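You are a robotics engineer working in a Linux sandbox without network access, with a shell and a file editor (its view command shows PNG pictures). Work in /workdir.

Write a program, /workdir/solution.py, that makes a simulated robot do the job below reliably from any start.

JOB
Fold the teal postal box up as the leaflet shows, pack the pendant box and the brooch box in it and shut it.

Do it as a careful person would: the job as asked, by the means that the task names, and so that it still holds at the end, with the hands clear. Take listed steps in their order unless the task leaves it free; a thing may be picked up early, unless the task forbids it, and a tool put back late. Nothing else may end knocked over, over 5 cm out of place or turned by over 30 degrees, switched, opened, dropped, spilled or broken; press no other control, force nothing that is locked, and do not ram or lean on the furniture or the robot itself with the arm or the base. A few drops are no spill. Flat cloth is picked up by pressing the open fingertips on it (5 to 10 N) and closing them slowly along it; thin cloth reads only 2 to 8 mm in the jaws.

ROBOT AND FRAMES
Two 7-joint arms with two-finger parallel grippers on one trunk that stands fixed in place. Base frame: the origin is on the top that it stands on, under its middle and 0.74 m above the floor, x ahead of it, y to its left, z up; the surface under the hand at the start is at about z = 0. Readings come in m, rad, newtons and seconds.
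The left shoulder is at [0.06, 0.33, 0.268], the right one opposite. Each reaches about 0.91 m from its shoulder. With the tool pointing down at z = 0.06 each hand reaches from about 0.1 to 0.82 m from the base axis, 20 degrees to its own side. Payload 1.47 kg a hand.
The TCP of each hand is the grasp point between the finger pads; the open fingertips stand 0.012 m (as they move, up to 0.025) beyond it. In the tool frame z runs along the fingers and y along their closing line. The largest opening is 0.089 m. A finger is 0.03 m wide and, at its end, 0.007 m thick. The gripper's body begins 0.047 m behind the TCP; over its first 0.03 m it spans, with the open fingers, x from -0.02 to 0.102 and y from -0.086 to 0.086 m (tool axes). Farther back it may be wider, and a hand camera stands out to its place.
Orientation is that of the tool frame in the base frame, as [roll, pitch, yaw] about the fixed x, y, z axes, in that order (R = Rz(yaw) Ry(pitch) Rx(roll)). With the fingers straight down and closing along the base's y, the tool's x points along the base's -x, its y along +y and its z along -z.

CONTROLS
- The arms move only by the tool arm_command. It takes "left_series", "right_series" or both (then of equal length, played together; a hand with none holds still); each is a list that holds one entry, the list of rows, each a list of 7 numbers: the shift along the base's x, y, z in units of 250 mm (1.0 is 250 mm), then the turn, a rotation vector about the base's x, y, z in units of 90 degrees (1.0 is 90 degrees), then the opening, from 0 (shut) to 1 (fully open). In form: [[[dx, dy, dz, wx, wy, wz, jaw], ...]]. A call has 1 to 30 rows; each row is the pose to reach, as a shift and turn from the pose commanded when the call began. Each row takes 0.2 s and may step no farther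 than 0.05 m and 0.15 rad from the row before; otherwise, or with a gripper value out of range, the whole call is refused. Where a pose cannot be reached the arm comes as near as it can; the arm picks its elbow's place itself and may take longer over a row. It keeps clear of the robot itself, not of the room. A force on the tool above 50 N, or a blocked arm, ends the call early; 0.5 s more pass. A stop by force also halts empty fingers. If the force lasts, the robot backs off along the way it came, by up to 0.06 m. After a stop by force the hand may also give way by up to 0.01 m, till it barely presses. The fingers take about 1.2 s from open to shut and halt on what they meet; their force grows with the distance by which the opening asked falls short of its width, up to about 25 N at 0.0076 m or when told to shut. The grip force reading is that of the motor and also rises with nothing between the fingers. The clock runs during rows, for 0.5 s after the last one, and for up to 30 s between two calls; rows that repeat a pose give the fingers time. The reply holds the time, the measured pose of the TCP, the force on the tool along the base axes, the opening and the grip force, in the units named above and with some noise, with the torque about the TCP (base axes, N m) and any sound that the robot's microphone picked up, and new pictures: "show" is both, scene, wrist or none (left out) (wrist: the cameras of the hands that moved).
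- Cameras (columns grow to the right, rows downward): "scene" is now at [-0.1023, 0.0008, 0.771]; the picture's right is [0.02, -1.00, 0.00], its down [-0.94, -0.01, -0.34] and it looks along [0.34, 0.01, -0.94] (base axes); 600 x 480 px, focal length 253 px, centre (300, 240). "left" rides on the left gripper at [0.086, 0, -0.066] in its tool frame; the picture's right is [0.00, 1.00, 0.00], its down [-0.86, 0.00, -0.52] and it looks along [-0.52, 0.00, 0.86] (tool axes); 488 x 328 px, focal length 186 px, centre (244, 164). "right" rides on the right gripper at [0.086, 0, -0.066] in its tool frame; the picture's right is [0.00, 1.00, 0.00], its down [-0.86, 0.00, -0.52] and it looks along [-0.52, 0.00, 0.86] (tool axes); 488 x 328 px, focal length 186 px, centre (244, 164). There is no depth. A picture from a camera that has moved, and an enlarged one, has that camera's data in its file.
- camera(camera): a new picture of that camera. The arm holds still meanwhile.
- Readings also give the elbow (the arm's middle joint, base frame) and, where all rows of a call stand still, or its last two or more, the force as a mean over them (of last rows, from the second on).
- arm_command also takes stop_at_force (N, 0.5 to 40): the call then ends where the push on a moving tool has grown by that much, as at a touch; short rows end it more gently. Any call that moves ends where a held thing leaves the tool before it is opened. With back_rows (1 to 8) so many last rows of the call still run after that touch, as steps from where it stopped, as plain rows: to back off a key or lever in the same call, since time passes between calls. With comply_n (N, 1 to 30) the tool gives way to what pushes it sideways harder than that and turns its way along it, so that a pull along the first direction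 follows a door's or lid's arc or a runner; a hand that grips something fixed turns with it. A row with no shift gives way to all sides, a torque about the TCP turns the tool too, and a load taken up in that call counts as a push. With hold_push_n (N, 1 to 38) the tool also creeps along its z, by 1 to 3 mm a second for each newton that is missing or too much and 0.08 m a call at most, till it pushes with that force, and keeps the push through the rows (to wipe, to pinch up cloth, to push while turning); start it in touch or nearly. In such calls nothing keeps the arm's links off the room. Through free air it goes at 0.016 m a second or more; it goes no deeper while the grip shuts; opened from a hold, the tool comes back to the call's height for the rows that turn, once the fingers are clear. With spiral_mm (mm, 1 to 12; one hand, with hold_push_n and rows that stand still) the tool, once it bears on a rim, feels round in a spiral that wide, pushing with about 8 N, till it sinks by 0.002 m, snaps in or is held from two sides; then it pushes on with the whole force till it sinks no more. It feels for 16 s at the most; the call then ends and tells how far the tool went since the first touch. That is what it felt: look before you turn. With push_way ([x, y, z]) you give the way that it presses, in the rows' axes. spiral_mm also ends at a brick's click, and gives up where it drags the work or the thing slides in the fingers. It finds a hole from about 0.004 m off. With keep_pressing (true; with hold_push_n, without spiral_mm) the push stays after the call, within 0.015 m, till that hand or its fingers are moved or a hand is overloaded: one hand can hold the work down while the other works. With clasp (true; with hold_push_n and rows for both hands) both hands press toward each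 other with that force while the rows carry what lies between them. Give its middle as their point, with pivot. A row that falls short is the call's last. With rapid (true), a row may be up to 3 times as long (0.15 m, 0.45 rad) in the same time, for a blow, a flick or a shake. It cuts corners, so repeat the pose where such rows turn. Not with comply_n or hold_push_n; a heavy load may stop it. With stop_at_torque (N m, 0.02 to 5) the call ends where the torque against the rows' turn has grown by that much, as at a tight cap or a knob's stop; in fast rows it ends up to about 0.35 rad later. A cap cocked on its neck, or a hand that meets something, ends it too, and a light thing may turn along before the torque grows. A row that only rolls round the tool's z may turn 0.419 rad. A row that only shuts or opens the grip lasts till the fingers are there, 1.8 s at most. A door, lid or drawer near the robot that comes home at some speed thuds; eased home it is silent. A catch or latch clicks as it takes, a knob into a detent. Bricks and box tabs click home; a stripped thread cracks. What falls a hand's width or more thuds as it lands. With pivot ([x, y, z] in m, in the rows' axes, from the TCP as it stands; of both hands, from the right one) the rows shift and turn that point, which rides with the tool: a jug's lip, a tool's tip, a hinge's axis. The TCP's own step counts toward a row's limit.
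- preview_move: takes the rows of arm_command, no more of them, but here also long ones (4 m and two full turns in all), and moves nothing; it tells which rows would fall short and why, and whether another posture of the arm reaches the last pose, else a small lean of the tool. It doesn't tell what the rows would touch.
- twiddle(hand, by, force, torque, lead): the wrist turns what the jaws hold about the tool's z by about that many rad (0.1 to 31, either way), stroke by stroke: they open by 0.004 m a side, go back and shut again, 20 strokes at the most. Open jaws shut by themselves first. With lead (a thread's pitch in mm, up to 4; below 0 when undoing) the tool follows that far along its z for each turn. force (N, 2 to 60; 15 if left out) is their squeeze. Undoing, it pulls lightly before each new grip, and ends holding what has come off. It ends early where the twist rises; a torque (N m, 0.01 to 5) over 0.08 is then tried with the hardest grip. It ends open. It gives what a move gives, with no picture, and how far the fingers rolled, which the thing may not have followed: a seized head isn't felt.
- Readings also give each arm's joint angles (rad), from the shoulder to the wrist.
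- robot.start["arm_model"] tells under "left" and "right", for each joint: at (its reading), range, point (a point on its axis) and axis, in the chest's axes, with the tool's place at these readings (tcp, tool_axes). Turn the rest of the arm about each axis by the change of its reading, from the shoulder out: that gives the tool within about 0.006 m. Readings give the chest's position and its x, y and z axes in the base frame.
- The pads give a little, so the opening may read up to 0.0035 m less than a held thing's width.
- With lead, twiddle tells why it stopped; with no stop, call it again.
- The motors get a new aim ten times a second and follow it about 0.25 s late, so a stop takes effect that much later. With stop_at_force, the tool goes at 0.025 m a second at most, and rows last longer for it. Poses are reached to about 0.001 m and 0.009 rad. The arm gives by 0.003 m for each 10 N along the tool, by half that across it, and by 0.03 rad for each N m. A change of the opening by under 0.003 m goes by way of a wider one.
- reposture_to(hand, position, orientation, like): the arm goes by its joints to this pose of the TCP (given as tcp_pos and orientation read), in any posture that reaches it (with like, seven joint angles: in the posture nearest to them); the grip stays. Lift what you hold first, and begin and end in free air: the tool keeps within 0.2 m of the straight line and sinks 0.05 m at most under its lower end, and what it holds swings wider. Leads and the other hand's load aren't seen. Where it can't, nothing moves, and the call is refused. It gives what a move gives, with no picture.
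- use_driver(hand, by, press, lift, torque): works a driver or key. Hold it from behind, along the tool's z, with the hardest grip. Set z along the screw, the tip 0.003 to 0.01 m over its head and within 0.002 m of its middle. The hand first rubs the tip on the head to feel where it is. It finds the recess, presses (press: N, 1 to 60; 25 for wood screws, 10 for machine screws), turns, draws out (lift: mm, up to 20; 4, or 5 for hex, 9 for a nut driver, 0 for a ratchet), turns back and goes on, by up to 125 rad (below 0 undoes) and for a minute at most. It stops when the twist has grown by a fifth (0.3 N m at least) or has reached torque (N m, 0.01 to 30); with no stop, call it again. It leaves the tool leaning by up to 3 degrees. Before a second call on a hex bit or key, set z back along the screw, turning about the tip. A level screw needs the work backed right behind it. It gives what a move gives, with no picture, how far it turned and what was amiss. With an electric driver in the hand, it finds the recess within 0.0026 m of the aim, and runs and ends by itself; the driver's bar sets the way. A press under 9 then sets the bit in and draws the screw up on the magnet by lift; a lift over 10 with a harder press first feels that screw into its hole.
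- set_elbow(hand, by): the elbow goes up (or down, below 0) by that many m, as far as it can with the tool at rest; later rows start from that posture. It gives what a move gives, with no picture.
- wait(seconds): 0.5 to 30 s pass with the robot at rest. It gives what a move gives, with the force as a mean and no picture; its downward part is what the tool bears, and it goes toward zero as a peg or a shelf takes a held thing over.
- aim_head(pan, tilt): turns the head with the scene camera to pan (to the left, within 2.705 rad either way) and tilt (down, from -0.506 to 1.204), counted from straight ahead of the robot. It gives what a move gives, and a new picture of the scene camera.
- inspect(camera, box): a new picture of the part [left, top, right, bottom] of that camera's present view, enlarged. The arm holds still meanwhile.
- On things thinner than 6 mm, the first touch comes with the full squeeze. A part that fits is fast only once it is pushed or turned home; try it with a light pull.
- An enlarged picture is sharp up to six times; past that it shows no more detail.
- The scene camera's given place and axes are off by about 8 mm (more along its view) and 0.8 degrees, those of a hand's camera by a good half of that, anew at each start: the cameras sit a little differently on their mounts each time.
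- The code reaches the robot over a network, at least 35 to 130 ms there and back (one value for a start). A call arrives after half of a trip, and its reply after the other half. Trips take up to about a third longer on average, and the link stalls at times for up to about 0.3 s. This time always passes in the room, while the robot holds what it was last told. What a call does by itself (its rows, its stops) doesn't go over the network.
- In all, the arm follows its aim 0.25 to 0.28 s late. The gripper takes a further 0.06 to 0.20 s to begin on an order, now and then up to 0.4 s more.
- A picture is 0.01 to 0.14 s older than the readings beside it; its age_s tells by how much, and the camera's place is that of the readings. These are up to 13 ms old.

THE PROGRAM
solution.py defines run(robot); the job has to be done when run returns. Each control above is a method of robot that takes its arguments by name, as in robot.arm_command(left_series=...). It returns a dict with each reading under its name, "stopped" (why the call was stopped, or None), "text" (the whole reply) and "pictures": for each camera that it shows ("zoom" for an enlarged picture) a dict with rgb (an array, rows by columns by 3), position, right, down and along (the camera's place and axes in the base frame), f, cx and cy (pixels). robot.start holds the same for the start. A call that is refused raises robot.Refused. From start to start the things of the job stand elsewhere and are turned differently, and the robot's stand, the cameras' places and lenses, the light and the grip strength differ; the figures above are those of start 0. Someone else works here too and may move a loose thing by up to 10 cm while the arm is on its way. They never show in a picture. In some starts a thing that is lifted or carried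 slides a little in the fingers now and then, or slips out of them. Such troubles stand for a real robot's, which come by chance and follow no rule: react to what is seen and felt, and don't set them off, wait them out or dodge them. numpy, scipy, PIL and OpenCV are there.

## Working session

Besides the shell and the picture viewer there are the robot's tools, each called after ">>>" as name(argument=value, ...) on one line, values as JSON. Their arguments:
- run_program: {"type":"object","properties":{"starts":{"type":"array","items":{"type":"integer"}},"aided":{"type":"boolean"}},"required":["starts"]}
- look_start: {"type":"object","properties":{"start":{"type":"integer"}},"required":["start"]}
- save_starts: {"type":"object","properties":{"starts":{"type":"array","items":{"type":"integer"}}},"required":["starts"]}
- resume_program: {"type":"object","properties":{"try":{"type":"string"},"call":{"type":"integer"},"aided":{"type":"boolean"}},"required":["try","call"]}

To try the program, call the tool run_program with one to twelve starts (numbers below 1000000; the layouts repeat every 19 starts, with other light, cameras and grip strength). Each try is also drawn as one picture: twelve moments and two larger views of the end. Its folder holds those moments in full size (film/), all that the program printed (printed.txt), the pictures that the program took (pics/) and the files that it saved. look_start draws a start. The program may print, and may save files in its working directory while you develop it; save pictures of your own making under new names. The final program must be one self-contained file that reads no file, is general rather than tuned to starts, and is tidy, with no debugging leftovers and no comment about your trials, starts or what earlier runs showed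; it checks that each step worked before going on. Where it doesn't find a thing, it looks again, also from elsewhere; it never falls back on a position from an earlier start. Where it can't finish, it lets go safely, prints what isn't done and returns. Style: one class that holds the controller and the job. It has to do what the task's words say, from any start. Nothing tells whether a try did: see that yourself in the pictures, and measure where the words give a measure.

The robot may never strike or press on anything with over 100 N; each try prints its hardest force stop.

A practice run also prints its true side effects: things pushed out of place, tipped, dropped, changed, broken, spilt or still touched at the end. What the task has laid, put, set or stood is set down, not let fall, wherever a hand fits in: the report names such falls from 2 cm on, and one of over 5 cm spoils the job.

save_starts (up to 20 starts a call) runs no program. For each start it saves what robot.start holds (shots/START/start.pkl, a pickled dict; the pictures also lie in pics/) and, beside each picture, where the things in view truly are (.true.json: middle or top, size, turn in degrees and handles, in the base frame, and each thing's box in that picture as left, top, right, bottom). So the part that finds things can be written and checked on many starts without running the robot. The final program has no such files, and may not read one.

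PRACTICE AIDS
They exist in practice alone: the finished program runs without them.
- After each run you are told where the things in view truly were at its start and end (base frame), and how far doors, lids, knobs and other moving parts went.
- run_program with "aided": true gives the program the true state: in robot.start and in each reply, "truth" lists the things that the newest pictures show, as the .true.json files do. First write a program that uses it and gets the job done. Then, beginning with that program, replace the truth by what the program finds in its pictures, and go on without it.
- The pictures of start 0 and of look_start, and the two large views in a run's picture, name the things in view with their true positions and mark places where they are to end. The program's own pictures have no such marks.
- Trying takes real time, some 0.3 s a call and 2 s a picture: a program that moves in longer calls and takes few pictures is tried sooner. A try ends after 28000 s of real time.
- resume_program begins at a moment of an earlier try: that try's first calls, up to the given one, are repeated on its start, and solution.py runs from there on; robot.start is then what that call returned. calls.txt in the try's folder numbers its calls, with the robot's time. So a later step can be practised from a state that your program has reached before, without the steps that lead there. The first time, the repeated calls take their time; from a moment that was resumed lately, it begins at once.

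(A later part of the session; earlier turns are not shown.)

```bash
cd /workdir && cat src/d_shape.py src/e_vision.py
```

```text
    # The shapes of the things

    def frames(self, thing, pose, folds=None):
        """The axes and origin, in the base frame, of each rigid part of a thing."""
        whole = spin(pose[2]), np.array([pose[0], pose[1], 0.0])
        if thing != BOX:
            on_floor = self.pose is not None and (abs(local(whole[1], self.pose)) < 64).all()
            return {thing: (whole[0], whole[1] + on_floor * CARD * UP)}
        folds = {**self.folds, **(folds or {})}
        folds['floor'] = folds['back wall'] * folds['reared']
        frames = {}
        for name, panel in PANELS.items():
            axes, origin = frames.get(panel.parent, whole)
            bent = axes @ turn(folds[name] * np.r_[ray(panel.outward - 90), 0])
            frames[name] = bent, origin + (axes - bent) @ [*panel.hinge, CARD / 2]
        return frames

    def surface(self, thing, pose=(0, 0, 0), folds=None):
        return np.concatenate([SOLIDS[name].points @ axes.T + origin
                               for name, (axes, origin) in self.frames(thing, pose, folds).items()])

    def rim(self, thing, folds=None):
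        """Points along the edges of a thing's parts, in its own frame, corners included."""
        return np.concatenate([SOLIDS[name].rim @ axes.T + origin for name, (axes, origin)
                               in self.frames(thing, np.zeros(3), folds).items()])

    @staticmethod
    def is_locked(shape):
        return shape['front wall'] > 80 and shape['wall top'] + shape['inner wall'] > 165

    def contents(self):
        """The small boxes that lie in the postal box, clear of where its wings and flap go."""
        return [item for item in ITEMS
                if self.poses[item] is not None and self.folds['inner wall'] > 60
                and (np.abs(local(self.surface(item, self.poses[item]), self.pose)[:, :2])
                     < (76, 48)).all()]

    def note(self, thing, pose):
        """Note a thing's new pose; what is packed goes along with the postal box."""
        for item in self.contents() if thing == BOX else ():
            x, y, yaw = self.poses[item]
            self.poses[item] = (place(local(np.array([(x, y, 0)]), self.pose), pose)[0]
                                + (yaw + pose[2] - self.pose[2]) * UP)
        self.poses[thing] = pose

    @staticmethod
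    def shows_face(frames, eye, rays):
        """Which rays first meet a coloured face, rather than a cut edge or nothing."""
        depth, face = np.full(len(rays), np.inf), np.zeros(len(rays), bool)
        for name, (axes, origin) in frames.items():
            planes = SOLIDS[name].planes
            normals = planes[:, :3] @ axes.T
            rate = rays @ normals.T + 1e-12
            reach = (planes[:, 3] - normals @ (eye - origin)) / rate
            entries = np.where(rate < 0, reach, -np.inf)
            entry = entries.max(1)
            hit = (entry > 0) & (entry < np.minimum(depth, np.where(rate > 0, reach, np.inf).min(1)))
            depth[hit] = entry[hit]
            face[hit] = ~SOLIDS[name].cut[entries[hit].argmax(1)]
        return face

    # Vision

    def eye(self, view, mount=None):
        """A camera's place and axes, corrected for the way it sits on its mount."""
        mount = self.mounts[view.camera] if mount is None else mount
        return view.position + mount[3:] @ view.axes, turn(mount[:3]) @ view.axes

    def project(self, view, points, mount=None):
        position, axes = self.eye(view, mount)
        seen = (points - position) @ axes.T
        return view.centre + view.f * seen[..., :2] / np.maximum(seen[..., 2:], 1e-3)

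    def rays(self, view, pixels=None):
        if pixels is None:
            pixels = np.stack(np.indices(view.shape)[::-1], -1)
        flat = (pixels - view.centre) / view.f
        rays = np.concatenate([flat, np.ones_like(flat[..., :1])], -1) @ self.eye(view)[1]
        return rays / np.linalg.norm(rays, axis=-1, keepdims=True)

    def on_table(self, view):
        """Which pixels look toward the table top."""
        position, rays = self.eye(view)[0], self.rays(view)
        ground = position - rays * position[2] / np.minimum(rays[..., 2:], -1e-3)
        return self.beyond_edges(ground).max(-1) < -10

    @staticmethod
    def sample(image, pixels, outside=0):
        flat = np.clip(pixels, -1e4, 1e4).reshape(-1, 2)
        return ndimage.map_coordinates(image, flat.T[::-1], np.float32, order=1, cval=outside
                                       ).reshape(pixels.shape[:-1])

    def see(self, camera, picture=None):
        """A picture as maps of the colours that matter, and of what the robot hides."""
        picture = picture or self.call('camera', camera=camera)['pictures'][camera]
        view = View(camera, np.array(picture['position']) * 1000,
                    np.array([picture[axis] for axis in ('right', 'down', 'along')]),
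                    picture['f'], np.array([picture['cx'], picture['cy']]) - 0.5,
                    picture['rgb'].shape[:2], None, None)
        position, rays = self.eye(view)[0], self.rays(view).astype(np.float32)
        balls = [ball for hand in HANDS for ball in self.balls_now(hand)]
        balls += [(MAST_SLANT * z, 0, 120 + z, 22) for z in range(0, 560, 20)]
        balls += [(x, 0, 105, 33) for x in range(-95, 60, 25)] + [(0, 0, 5, 56)]
        hidden = np.zeros(view.shape, bool)
        for *middle, radius in balls:
            middle = np.float32(middle - position)
            if middle @ middle > (radius + 15) ** 2:
                hidden |= rays @ middle > np.sqrt(middle @ middle - (radius + 2) ** 2)

        rgb = cv2.GaussianBlur(picture['rgb'].astype(np.float32), (0, 0), 0.7) + 6
        tint = np.log(rgb[..., [0, 2]] / rgb[..., 1:2])
        plain = (np.abs(tint).max(-1) < 0.2) & ~hidden & (rgb.max(-1) < 255)
        top = plain & self.on_table(view)
        if top.sum() > 2000:
            self.greys[camera] = np.median(tint[top], 0), np.median(rgb[top, 1])
        grey, brightness = self.greys[camera]
        red, blue = np.moveaxis(tint - grey, -1, 0)
        dark = (rgb.max(-1) < 0.3 * brightness) & (np.maximum(abs(red), abs(blue)) < 0.2)
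        hidden |= ndimage.binary_dilation(ndimage.binary_opening(dark, iterations=2), iterations=3)
        soft_red, soft_blue = (cv2.GaussianBlur(part, (0, 0), 1.2) for part in (red, blue))
        pale = (np.abs(soft_red - 0.02) < 0.07) & (rgb.max(-1) < 258)
        glare = np.clip((rgb[..., :2].min(-1) - max(212, brightness + 20)) / 28, 0, 1)
        cream = np.clip((-blue - 0.04) / 0.13, 0, 1) * (np.abs(red - 0.03) < 0.16)
        colours = {
            BOX: np.clip((blue - red - 2 * np.abs(blue)) / 0.5 - 0.05, 0, 1),
            'pendant box': np.maximum(cream, glare),
            'brooch box': np.clip(np.minimum(red / 0.28, blue / 0.36), 0, 1),
            'grey': pale & (np.abs(soft_blue) < 0.035),
            'beige': pale & (np.abs(soft_blue + 0.1) < 0.055),
            'green': (soft_red < -0.12) & (soft_blue < -0.15),
            'wood': (soft_red > 0.12) & (soft_blue < -0.2)}
        return view._replace(colours={k: v.astype(np.float32) for k, v in colours.items()},
                             hidden=hidden)

    def covered(self, view, points, grow):
        """The pixels of the convex shape spanned by some points."""
        mask = np.zeros(view.shape, np.uint8)
        pixels = self.project(view, points)
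        pixels = pixels[np.abs(pixels).max(1) < 1e4]
        if len(pixels) > 2:
            cv2.fillConvexPoly(mask, cv2.convexHull(pixels.round().astype(np.int32)), 1)
        return cv2.dilate(mask, np.ones((2 * grow + 1,) * 2)) > 0

    @staticmethod
    def leaflet_points(border=None):
        """Points all over the leaflet's sheet, or along a line that far outside its edge."""
        width, _, height, run = LEAFLET
        a, b = np.meshgrid(np.linspace(-1, 1, 21), np.linspace(-1, 1, 15))
        length = np.hypot(run, height)
        if border is not None:
            rim = np.maximum(abs(a), abs(b)) == 1
            a, b = a[rim] * (1 + 2 * border / width), b[rim] * (1 + 2 * border / length)
        return np.stack([a * width, (b + 1) * run, (b + 1) * height], -1).reshape(-1, 3) / 2

    def masked(self, view, thing):
        """The view with the other known things hidden too."""
        hidden = view.hidden.copy()
        if self.leaflet is not None:
            hidden |= self.covered(view, place(self.leaflet_points(), self.leaflet), 2)
        for item in ITEMS:
            if item != thing and self.poses[item] is not None:
                hidden |= self.covered(view, self.surface(item, self.poses[item]), 2)
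        if thing != BOX and self.pose is not None:
            for name, (axes, origin) in self.frames(BOX, self.pose).items():
                points = SOLIDS[name].edges[:, :3] @ axes.T + origin
                if points[:, 2].max() > 15:
                    hidden |= self.covered(view, points, 1)
        return view._replace(hidden=hidden)

    def search(self, evidence, points, middle, spans, steps, signs=1):
        """The pose that puts points on the best evidence in the views, and how good that is."""
        best, spans, steps = np.array(middle, float), np.array(spans), np.array(steps, float)
        for level in range(3):
            poses = best + np.array(list(itertools.product(
                *(step * np.arange(-(span // step), span // step + 1)
                  for span, step in zip(spans, steps)))))
            few = points[::max(1, len(points) * len(poses) // 3_000_000)]
            scores, areas = np.zeros((2, len(poses)))
            for view, image in evidence:
                distance = np.linalg.norm(view.position - [best[0], best[1], 0])
                image = cv2.GaussianBlur(np.float32(image), (0, 0),
                                         0.5 + 0.4 * steps[0] * view.f / distance)
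                pixels = self.project(view, place(few, poses))
                spread = np.clip(pixels, 0, view.shape[::-1])
                spread -= spread.mean(1, keepdims=True)
                area = np.sqrt(np.abs(np.linalg.det(np.swapaxes(spread, 1, 2) @ spread)))
                scores += area * (self.sample(image, pixels) * signs).mean(1)
                areas += area
            best, spans, steps = poses[scores.argmax()], 1.4 * steps, steps / 3
        return best, scores.max() / (areas[scores.argmax()] + 1e-9)

    def find_table(self, views):
        """The table top, and how high whatever stands beyond each of its edges."""
        cell, half = 8, 150
        ground = np.dstack([*(np.indices((2 * half + 1,) * 2)[::-1] - half) * cell,
                            np.zeros((2 * half + 1,) * 2)])
        seen = {colour: np.max([self.sample(view.colours[colour] * ~view.hidden,
                                            self.project(view, ground)) for view in views], 0)
                for colour in ('grey', 'beige', 'green', 'wood')}
        evidence = seen['grey'] - 0.7 * seen['beige'] - 2 * (seen['green'] + seen['wood'])
        fits = []
        for yaw in range(0, 180):
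            twist = cv2.getRotationMatrix2D((half, half), yaw, 1)
            sums = cv2.blur(cv2.warpAffine(evidence, twist, evidence.shape),
                            (TABLE[0] // cell + 1, TABLE[1] // cell + 1),
                            borderType=cv2.BORDER_CONSTANT)
            _, score, _, spot = cv2.minMaxLoc(sums)
            fits.append((score, *(spin(yaw)[:2, :2] @ (np.array(spot) - half) * cell), yaw))
        self.table = np.array(max(fits)[1:])
        beyond = self.beyond_edges(ground)
        for edge in range(4):
            strip = (np.abs(beyond[..., edge] - 90) < 60) & (np.sort(beyond)[..., -2] < 0)
            wall, bench, drop = (seen[colour][strip].sum() for colour in ('beige', 'green', 'wood'))
            self.edge_heights[edge] = -1000 if drop > max(wall, bench) else \
                250 if bench > wall else 3000

    def find_leaflet(self, views):
        """Seek the leaflet's stand; once it is known, only its edges are fitted anew."""
        evidence = []
        for view in views:
            sheet = np.maximum(view.colours['beige'], view.colours[BOX])
            image = np.where(self.on_table(view), sheet, view.colours[BOX])
            image -= view.colours['grey'] + view.colours['green'] + view.colours['wood']
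            if self.pose is not None:
                image *= ~self.covered(view, self.surface(BOX, self.pose), 1)
            evidence.append((view, image * ~view.hidden))
        pose, score = self.leaflet, 1
        if pose is None:
            pose, score = self.search(evidence, self.leaflet_points(), self.table,
                                      (560, 560, 180), (35, 35, 12))
        if score > 0.1:
            rims = np.array([self.leaflet_points(-7), self.leaflet_points(7)])
            self.leaflet, _ = self.search(evidence, rims.reshape(-1, 3), pose, (42, 42, 10),
                                          (6, 6, 2), np.repeat([1, -1], rims.shape[1]))

    def guesses(self, thing, views):
        """Rough poses, anywhere on the table, at which a thing covers its colour in views."""
        evidence, blobs = [], []
        points = self.surface(thing)
        for view in views:
            colour = view.colours[thing] * (self.on_table(view) | (thing == BOX))
            evidence.append((view, (2 * colour - 1) * ~view.hidden))
            solidly = ndimage.binary_opening(colour * ~view.hidden > 0.6, iterations=2)
            _, _, stats, middles = cv2.connectedComponentsWithStats(np.uint8(solidly))
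            position = self.eye(view)[0]
            for area, line in zip(stats[1:, 4], self.rays(view, middles[1:])):
                reach = (points[:, 2].mean() - position[2]) / line[2]
                share = area * (reach / view.f) ** 2 / np.ptp(points[:, :2], axis=0).prod()
                blobs.append((abs(np.log(share)), position + reach * line))
        size = np.abs(points[:, :2]).max()
        fits = [self.search(evidence, points, (*middle[:2], yaw), (0.5 * size, 0.5 * size, 45),
                            (size / 14 + 2, size / 14 + 2, 9))
                for _, middle in sorted(blobs, key=lambda blob: blob[0])[:3]
                for yaw in range(0, 360, 90)]
        return [pose for pose, score in fits if score > 0.2]

    def outline(self, view, frames):
        """Samples of a thing's edges at which its colour should begin or end in a view."""
        names = np.concatenate([[name] * len(SOLIDS[name].edges) for name in frames])
        edges = np.concatenate([SOLIDS[name].edges for name in frames])
        pixels = self.project(view, self.carried(frames, names, edges[:, :3]))
        along = self.project(view, self.carried(frames, names, edges[:, :3] + edges[:, 3:])) - pixels
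        across = along[:, ::-1] * [1, -1] / (np.linalg.norm(along, axis=1, keepdims=True) + 1e-9)
        keep = np.flatnonzero(self.sample(view.hidden, pixels, 1) < 0.01)

        def face(shift):
            return self.shows_face(frames, self.eye(view)[0],
                                   self.rays(view, pixels[keep] + shift * across[keep]))

        ahead, behind = face(0.6), face(-0.6)
        across[keep[behind]] *= -1
        keep = keep[ahead != behind]
        keep = keep[face(2.2)]  # slivers of a face are lost in the blur
        return names[keep], edges[keep, :3], pixels[keep], across[keep]

    @staticmethod
    def carried(frames, names, points):
        moved = np.empty_like(points)
        for name, (axes, origin) in frames.items():
            mine = names == name
            moved[mine] = points[mine] @ axes.T + origin
        return moved

    def match(self, view, thing, pixels, inward, reach):
        """How far inward the colour really begins at each sample, and how sharply."""
        shifts = np.arange(-reach - 2, reach + 2.1, 0.5)
        line = pixels[:, None] + shifts[:, None] * inward[:, None]
        profile = self.sample(view.colours[thing], line, np.nan)
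        profile[self.sample(view.hidden, line) > 0] = np.nan
        rise, shifts = np.nan_to_num(profile[:, 4:] - profile[:, :-4]), shifts[2:-2]
        peak = (rise * np.exp(-0.5 * (shifts / reach) ** 2))[:, 2:-2].argmax(1) + 2
        weights = np.maximum(rise, 1e-6) ** 2 * (np.abs(shifts - shifts[peak, None]) < 1.6)
        return weights @ shifts / weights.sum(1), rise[np.arange(len(peak)), peak]

    def refine(self, thing, views, pose, shape=None, free=(), cameras=(), reaches=(14, 7, 3, 2),
               least=25):
        """Fit a thing's pose, its free creases and some cameras' mounts to the edges in views.

        The fit's quality is the share of the edges' samples that were met, of some at least.
        """
        shape = shape or self.folds
        start = np.r_[pose, [shape[name] for name in free], np.zeros(6 * len(cameras))]
        doubt = np.r_[15, 15, 8, [8] * len(free), np.tile([0.5] * 3 + [5] * 3, len(cameras))]
        values = start.copy()
        count = 3 + len(free)

        def frames(values):
            return self.frames(thing, values[:3], {**shape, **dict(zip(free, values[3:count]))})

        def misses(values, samples):
            mounts, now = dict(zip(cameras, values[count:].reshape(-1, 6))), frames(values)
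            return np.concatenate([
                ((self.project(view, self.carried(now, names, points), mounts.get(view.camera))
                  - targets) * inward).sum(1) for view, names, points, targets, inward in samples])

        for reach in reaches:
            samples, expected = [], 0
            self.mounts.update(zip(cameras, values[count:].reshape(-1, 6)))
            for view in views:
                names, points, pixels, inward = self.outline(view, frames(values))
                shift, rise = self.match(view, thing, pixels, inward, reach)
                met, expected = rise > 0.15, expected + len(names)
                samples.append((view, names[met], points[met],
                                (pixels + shift[:, None] * inward)[met], inward[met]))
            miss = misses(values, samples)
            rates = np.stack([(misses(values + step, samples) - miss) / step.sum()
                              for step in np.diag(doubt / 100)], 1)
            step = np.zeros(len(values))
            for _ in range(8):
                weights = 0.25 / (1 + ((miss + rates @ step) * 4 / reach) ** 2)
                step = -np.linalg.solve((rates.T * weights) @ rates + np.diag(doubt ** -2.0),
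                                        (rates.T * weights) @ miss + (values - start) / doubt ** 2)
            values = values + step
        self.mounts.update(zip(cameras, values[count:].reshape(-1, 6)))
        met = (np.abs(miss + rates @ step) < 1.2).sum()
        return Fit(met / max(expected, least), values[:3],
                   {**shape, **dict(zip(free, values[3:count]))})

    def support(self, views, pose, shape):
        """How well the views bear out the edges and the area of the box in a pose and shape."""
        frames, total = self.frames(BOX, pose, shape), 0
        for view in views:
            _, _, pixels, inward = self.outline(view, frames)
            total += (np.minimum(self.match(view, BOX, pixels, inward, 1.5)[1], 0.4) - 0.35).sum()
            area = np.any([self.covered(view, SOLIDS[name].edges[:, :3] @ axes.T + origin, 0)
                           for name, (axes, origin) in frames.items()], 0)
            total += (view.colours[BOX][area & ~view.hidden] - 0.5).sum() / 100
        return total

    def fits(self, thing, views, pose, shapes):
        """A thing fitted from a pose: the box in its likeliest shape, on its floor and reared."""
        if thing != BOX:
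            known = pose is self.poses[thing]
            return [self.refine(thing, views, pose, least=25 if known else 65)]
        fits, fast = [], LOCKED if self.is_locked(self.folds) else {}
        free = [name for name in list(PANELS)[1:]
                if name not in fast and max(shape[name] for shape in shapes) > 3]
        for reared in (0, 1) if shapes[-1]['back wall'] > 15 else (0,):
            some = [{**shape, **fast, 'reared': reared} for shape in shapes]
            near = self.refine(BOX, views, pose, some[-1]).pose
            likely = sorted(some, key=partial(self.support, views, near))[-4:]
            fits.append(max((self.refine(BOX, views, near, shape, free, least=100)
                             for shape in likely), key=lambda fit: self.support(views, *fit[1:])))
        return fits

    def find(self, thing, views, shapes=()):
        """Seek a thing where it was, else anywhere, and note what is found; whether it was."""
        views, changed = [self.masked(view, thing) for view in views], bool(shapes)
        shapes = shapes or [self.folds]
        fits = [Fit(0, None, None)]
        if self.poses[thing] is not None:
            fits += self.fits(thing, views, self.poses[thing], shapes)
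        if max(fit.quality for fit in fits) < 0.6:
            fits += [fit for pose in self.guesses(thing, views)
                     for fit in self.fits(thing, views, pose, shapes)]
        best = max(fits, key=lambda fit: fit.quality)
        self.dev(thing, best)
        if best.quality > 0.5:
            self.note(thing, best.pose)
            self.folds = best.shape if changed else {**self.folds, 'reared': best.shape['reared']}
        return best.quality > 0.5

    def check_on(self, item, view):
        """Seek a small box afresh if its place is in plain sight."""
        pixels = None if self.poses[item] is None else self.project(
            view, self.surface(item, self.poses[item]))
        if pixels is None or self.sample(self.masked(view, item).hidden, pixels, 1).mean() < 0.2:
            self.find(item, [view])
```

```bash
cd /workdir && cat src/f_motion.py src/g_plan.py
```

```text
    # Motion

    def call(self, control, **arguments):
        try:
            reply = getattr(self.robot, control)(**arguments)
        except self.robot.Refused as refusal:
            raise Setback(f'{control} was refused: {refusal}') from refusal
        if 'left_tcp_pos' in reply:
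            self.reading = reply
        for hand, reason in re.findall(r'(left|right) hand (out of reach.*)', reply['text']):
            self.barred[hand].append(self.joints(hand)[0])
            reply['stopped'] = reason
        return reply

    def move(self, hand, path, step=40, swing=7, rest=0, holding=False, **options):
        """Take a hand through way points in the base frame, by steps of a fifth of a second."""
        rows = spaced([self.aim[hand], *path], step, swing)[1:]
        rows += rows[-1:] * rest
        restarts = 0
        while rows:
            start = self.aim[hand]
            tcp = start.tip - start.axes[:, 2] * finger_reach(start.opening)
            opening, series = start.opening, []
            for row in rows[:30]:
                # The gripper makes small changes by way of a wide opening, so they are left out.
                left = abs(rows[-1].opening - row.opening)
                if abs(row.opening - opening) >= 3.6 and not 0.01 < left < 3.6:
                    opening = row.opening
                shift = row.tip - row.axes[:, 2] * finger_reach(opening) - tcp
                series.append([*shift / 250, *turn_between(start.axes, row.axes) / 90,
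                               np.clip(opening / OPEN, 0, 1)])
            reply = self.call('arm_command', **{f'{hand}_series': [np.array(series).tolist()]},
                              **options)
            if not reply['stopped']:
                self.aim[hand] = rows[len(series) - 1]._replace(opening=opening)
                rows = rows[len(series):]
                continue
            done = max(int((re.findall(r'row (\d+)', reply['stopped']) or [1])[0]) - 1, 0)
            helper, press = OTHER[hand], self.aim[OTHER[hand]]
            self.call('wait', seconds=0.6)
            self.aim = {each: self.measured(each) for each in HANDS}
            restarts += 1
            if holding or restarts > 3 or 'held thing' not in reply['stopped']:
                raise Setback(f'the {hand} hand was stopped: {reply["stopped"]}')
            # A stop relaxes both arms, so a hand that held the box down has to press anew.
            if press.tip[2] < self.aim[helper].tip[2] - 2 and self.force(helper)[2] < 10:
                self.move(helper, [press], 5)
            rows = spaced([self.aim[hand], rows[done]], 10, swing)[1:] + rows[done + 1:]

    def go(self, hand, path, *pace, **options):
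        """Take a hand through way points in the box frame."""
        self.move(hand, [placed(point, self.pose) for point in path], *pace, **options)

    def set_jaws(self, hand, opening, rest=1):
        self.move(hand, [self.aim[hand]._replace(opening=opening)], rest=rest)

    def rise(self, hand, height):
        """Loosen the fingers and lift the hand straight up."""
        opening = max(self.aim[hand].opening + 6, self.measured(hand).opening + 4)
        loose = self.aim[hand]._replace(opening=np.clip(opening, 25, OPEN))
        self.move(hand, [lifted(loose, 1), raised(loose, max(height, loose.tip[2]))], 25, rest=1)

    def free_postures(self, hand):
        """Postures in the air, to pass through or to wait in; the first ones are for resting."""
        grid = np.array(list(itertools.product(
            (0, -120, 120), (270, 360, 460), (330, 430, 220), (-10, 15, -35, 40, -60, 70, -85, 100))))
        camera, far, height, bearing = grid.T
        bearing = -SIDE[hand] * bearing
        tips = np.c_[self.arms[hand]['points'][0, :2] + far[:, None] * ray(bearing), height]
        joints, found = self.posture(hand, Way(tips, spin(bearing + camera) @ tool(0), OPEN))
        return joints[found & (self.joint_room(hand, joints) > 0.15)]

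    def airspace(self, hand, joints, other):
        """The clearance of postures on the way, with the other arm's balls where they are."""
        balls = self.balls(hand, joints, self.aim[hand].opening)
        gaps = [self.clearance(hand, balls), gap(balls[:, 4:], other[4:]) - SHYNESS,
                (balls[:, 17:, 2] - balls[:, 17:, 3]).min(1) - 25]
        if self.pose is not None:
            gaps.append(gap(balls[:, 14:], as_balls(self.surface(BOX, self.pose)[::2])))
        return np.min(gaps, 0)

    def route(self, hand, ends, other):
        """Postures that lead from one to another, each straight from the last; None if none do."""
        _, _, tcp, axes = self.links(hand, ends)
        above = [self.follow(hand, ends, Way(tcp + height * UP, axes, OPEN), 8)[0]
                 for height in (70, 150, 240)]
        stops = np.concatenate([ends, *above, self.stops[hand]])
        room = self.airspace(hand, stops, other)
        if room[1] < 0:
            return None
        limits = np.minimum(room - 3, 20)
        usable = np.flatnonzero((room > 22) & (self.joint_room(hand, stops) > 0.1)
                                | (np.arange(len(stops)) < 8))
        lengths = np.linalg.norm((stops[:, None] - stops) * [3, 3, 2, 2, 1, 1, 0.6], axis=-1)

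        def clear(first, second):
            first, second = np.broadcast_arrays(first, second)
            shares = np.linspace(0, 1, int(lengths[first, second].max() * 4) + 3)
            joints = np.linspace(stops[first], stops[second], len(shares), axis=1)
            room = self.airspace(hand, joints.reshape(-1, 7), other).reshape(len(first), -1)
            floor = np.minimum(np.minimum(limits[first], limits[second]), 20)
            return (room > np.maximum(floor, limits[:2].min())[:, None]).all(1)

        for pool in (usable[:2], usable[:8], usable):
            pairs = np.array(list(itertools.product(pool[clear(0, pool)], pool[clear(pool, 1)])))
            first, second = pairs.T
            pairs = pairs[np.argsort(lengths[0, first] + lengths[first, second]
                                     + lengths[second, 1], kind='stable')][:400]
            for some in np.array_split(pairs, len(pairs) // 25 + 1):
                good = some[clear(*some.T)]
                if len(good):
                    return stops[[i for i in dict.fromkeys(good[0]) if i > 1] + [1]]
        return None

    def swing_through(self, hand, postures):
        """Go by the joints, in hops short enough to keep to the planned way."""
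        for goal in postures:
            start = self.joints(hand)[0]
            count = int(np.abs((goal - start) * [1, 1, 1, 1, 0.7, 0.7, 0.5]).max() / 0.8) + 1
            for joints in np.linspace(start, goal, count + 1)[1:]:
                _, _, tcp, axes = self.links(hand, np.linspace(self.joints(hand)[0], joints, 6))
                opening = self.aim[hand].opening
                path = [Way(*point, opening)
                        for point in zip(tcp + axes[..., 2] * finger_reach(opening), axes)]
                try:
                    stopped = self.call(
                        'reposture_to', hand=hand, position=(tcp[-1] / 1000).tolist(),
                        orientation=Rotation.from_matrix(axes[-1]).as_euler('xyz').tolist(),
                        like=joints.tolist())['stopped']
                except Setback:
                    self.move(hand, path[1:], 20, 4)
                    stopped = np.abs(self.joints(hand) - joints).max() > 0.25 and 'off its way'
                self.aim[hand] = path[-1]
                if stopped:
                    self.aim = {each: self.measured(each) for each in HANDS}
                    raise Setback(f'the {hand} arm was stopped: {stopped}')

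    def travel(self, *legs):
        """Go to a series of (hand, posture), if the whole series is clear; whether it is."""
        now, routes = {hand: self.joints(hand) for hand in HANDS}, []
        for hand, goal in legs:
            other = self.balls(OTHER[hand], now[OTHER[hand]], self.aim[OTHER[hand]].opening)[0]
            routes.append(self.route(hand, np.r_[now[hand], [goal]], other))
            if routes[-1] is None:
                return False
            now[hand] = goal[None]
        for (hand, _), postures in zip(legs, routes):
            self.swing_through(hand, postures)
        return True

    def waiting_postures(self, hand, busy, wide):
        """A few postures, the nearest first, in which an arm keeps wide of the other's balls."""
        stops = np.r_[self.joints(hand), self.stops[hand]]
        busy = busy[..., 4:, :].reshape(-1, 4)
        room = np.minimum(self.airspace(hand, stops, busy[:5]) + wide - 40,
                          gap(self.balls(hand, stops, OPEN)[:, 4:], busy))
        order = np.argsort(np.abs(stops - stops[0]).sum(1) + np.maximum(wide - room, 0))
        return stops[order[room[order] > 10][:30:6]]

    def rest(self, skip=0):
        """Draw the arms back, out of each other's way and of the scene camera's."""
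        for hand in HANDS * 2:
            clear = self.airspace(hand, self.stops[hand], self.balls_now(OTHER[hand])) > 35
            for goal in self.stops[hand][clear][skip:][:2]:
                if np.abs(goal - self.joints(hand)).max() < 0.1 or self.travel((hand, goal)):
                    break

    def approach(self, goals, busy):
        """Bring the hands to postures, if they can; one without keeps clear of the busy balls."""
        def series():
            choices = [goals]
            for hand in set(HANDS) - set(goals):
                choices = [{**goals, hand: posture}
                           for posture in self.waiting_postures(hand, busy, 40)]
            for choice, order in itertools.product(choices, (HANDS, HANDS[::-1])):
                yield [(hand, choice[hand]) for hand in order]
            for choice, first in itertools.product(choices[:1], goals):
                second = OTHER[first]
                ends = self.balls(first, np.r_[self.joints(first), [goals[first]]], OPEN)
                for aside in self.waiting_postures(second, ends, 120):
                    yield (second, aside), (first, choice[first]), (second, choice[second])

        if any(self.travel(*legs) for legs in series()):
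            return True
        self.rest()
        return any(self.travel(*legs) for legs in series())

    # Planning

    def track(self, hand, points, style, ignore=()):
        """Follow way points, for many cases at once: first postures, balls and clearances."""
        first, reached = self.posture(hand, points[0], style)
        alive, joints = np.flatnonzero(reached), first[reached]
        balls = np.zeros((len(first), len(points), 37, 4), np.float32)
        room = np.full((len(first), len(points)), -np.inf)
        for i, point in enumerate(points):
            if not len(alive):
                break
            joints, found = self.follow(hand, joints, Way(point.tip[alive], point.axes[alive],
                                                          point.opening))
            balls[alive, i] = self.balls(hand, joints, point.opening)
            room[alive, i] = np.minimum(self.clearance(hand, balls[alive, i], ignore),
                                        200 * (self.joint_room(hand, joints) - 0.06) * found)
            joints, alive = (part[room[alive, i] > 0] for part in (joints, alive))
        return first, balls, room

    def rate(self, task, poses, enough, hands=HANDS):
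        """For each pose of the box, the clearance of the best way to do a task, and its plan."""
        sweep = np.stack([self.rim(BOX, shape) for shape in task.shapes])
        sweep = sweep[:, np.ptp(sweep, axis=0).max(1) > 1].reshape(-1, 3)
        limit = np.full(len(poses), enough)
        if len(sweep):
            limit = np.minimum(limit, self.box_room(thinned(sweep, 20), poses))
        packed, pace = self.contents(), (130, 30) if len(poses) > 1 else (40, 10)
        best, plans, tracks = np.zeros(len(poses)), [None] * len(poses), {}

        def tracked(hand, path, style):
            key = hand, id(path), style
            if key not in tracks:
                points = [placed(point, poses) for point in spaced(path, *pace)]
                first, balls, room = self.track(hand, points, style, packed)
                low = [self.beyond_edges(point.tip).max(-1) for point in points
                       if point.tip[0, 2] < 4]
                tracks[key] = first, balls, np.min([room.min(1), *np.negative(low)], 0)
            return tracks[key]

        styles = [(work, hold) for work in STYLES for hold in STYLES if STYLES[0] in (work, hold)]
        for (style, hold_style), option, hand in itertools.product(styles, task.options, hands):
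            if (best + 3 > limit).all() or not option.hold and hold_style != STYLES[0]:
                continue
            first, balls, room = tracked(hand, option.path, style)
            room, postures = np.minimum(room, limit), {hand: first}
            if option.hold and (room > best + 3).any():
                postures[OTHER[hand]], held, held_room = tracked(OTHER[hand], option.hold, hold_style)
                room = np.minimum(room, held_room)
                mine = np.flatnonzero(room > best + 3)
                one, two = balls[mine][:, :, None], held[mine][:, None]
                apart = np.minimum(gap(one[..., 4:17, :], two[..., 4:, :]),
                                   gap(one[..., 17:, :], two[..., 4:17, :]))
                apart[:, 0, 0] -= SHYNESS
                room[mine] = np.minimum(room[mine], apart.min((1, 2)))
            for i in np.flatnonzero(room > best + 3):
                best[i] = room[i]
                plans[i] = Plan(option, hand, {k: v[i] for k, v in postures.items()}, balls[i])
        return best, plans

    def carry_grips(self):
        """Ways to take hold of the box: by a side that stands, or else by pressing on it."""
        walls = [s for name, s in SIDE.items() if self.folds[f'{name} side'] > 60]
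        axes, origin = self.frames(BOX, (0, 0, 0))['floor']
        if walls:
            return [way(origin + axes @ (87 * s, 0, 22), tool(camera), 36)
                    for s in walls for camera in (90, 270)]
        return [way((0, v, CARD), tool(camera), 70) for v in (-100, 30, 160)
                for camera in (0, 90, 180, 270)]

    def carry_map(self):
        """Poses that the box may take, with a graph of the carries and new grips between them."""
        counts, steps = np.array([41, 41, 36]), np.array([25, 25, 10])
        cells = np.stack(np.indices(counts), -1).reshape(-1, 3)
        poses = self.pose + (cells - counts // 2) * steps
        points = thinned(self.rim(BOX), 20)
        floor = min(12, self.box_room(points, self.pose) - 2)
        keep = np.arange(len(poses))
        for few in (points[-1:], points[::12], points):
            room = self.box_room(few, poses[keep])
            keep, room = keep[room > floor], room[room > floor]
        poses, count = poses[keep], len(keep)
        torus = cKDTree(cells[keep], boxsize=[99, 99, counts[2]])
        first, second = torus.query_pairs(1.8, output_type='ndarray').T
        crowding = 1 + np.maximum(25 - room, 0) / 4
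        lengths = pose_distance(poses[first], poses[second]) * (crowding[first] + crowding[second]) / 2
        grips = list(itertools.product(HANDS, self.carry_grips()))
        packed = self.contents()
        changes, edges = pose_change(poses[first], poses[second]), []
        for layer, (hand, grip) in enumerate(grips, 1):
            joints, _, room = self.track(hand, [placed(point, poses) for point in
                                                (raised(grip, self.hover()), grip)], STYLES[0], packed)
            good = room.min(1) > 10
            linked = good[first] & good[second] & (np.abs(joints[first] - joints[second]).max(1) < 1)
            if grip.tip[2] <= CARD:
                # Pressed card turns as a pull at that point turns it, however the hand turns.
                lever = 45 - grip.tip[1]
                pull = ((changes[:, :2] * ray(poses[first, 2])).sum(1)
                        - grip.tip[1] * np.radians(changes[:, 2]))
                linked &= abs(np.degrees(lever * pull / (115 ** 2 + lever ** 2)) - changes[:, 2]) < 4
            edges.append((first[linked] + layer * count, second[linked] + layer * count,
                          lengths[linked]))
            good = np.flatnonzero(good)
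            edges.append((good, good + layer * count, np.full(len(good), 120)))
        first, second, lengths = map(np.concatenate, zip(*edges))
        size = count * (len(grips) + 1)
        return poses, grips, sparse.csr_matrix((lengths, (first, second)), (size, size))

    def best_place(self, stages, poses, costs):
        """Which pose serves the most of the tasks to come, and the cheapest of those."""
        pool = np.flatnonzero(np.isfinite(costs) & np.all(
            [pose_distance(poses, pose) > 30 for pose in self.bad_places], 0))
        pool = pool[np.argsort(costs[pool])]
        pool = pool[np.unique((np.linspace(0, 1, 500) ** 2 * (len(pool) - 1)).astype(int))]
        shape, chosen, flat = dict(self.folds), None, len(self.carry_grips()) > 4
        for stage in stages:
            tasks = [task for task in (build(shape) for build in stage) if not task.done]
            if not tasks:
                continue
            rooms = np.array([self.rate(task, poses[pool], 18)[0] for task in tasks])
            least = 15 if chosen is not None else np.clip(rooms.max(), 8, 12 if flat else 15)
            served = (rooms >= least).sum(0)
            if not served.any():
                break
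            pool = pool[served >= (1 if flat else served.max())]
            chosen = pool[0]
            if flat or served.max() < len(tasks):
                break
            for task in tasks:
                shape = {name: angle if task.shapes[-1][name] == task.shapes[0][name]
                         else task.shapes[-1][name] for name, angle in shape.items()}
        return chosen
```

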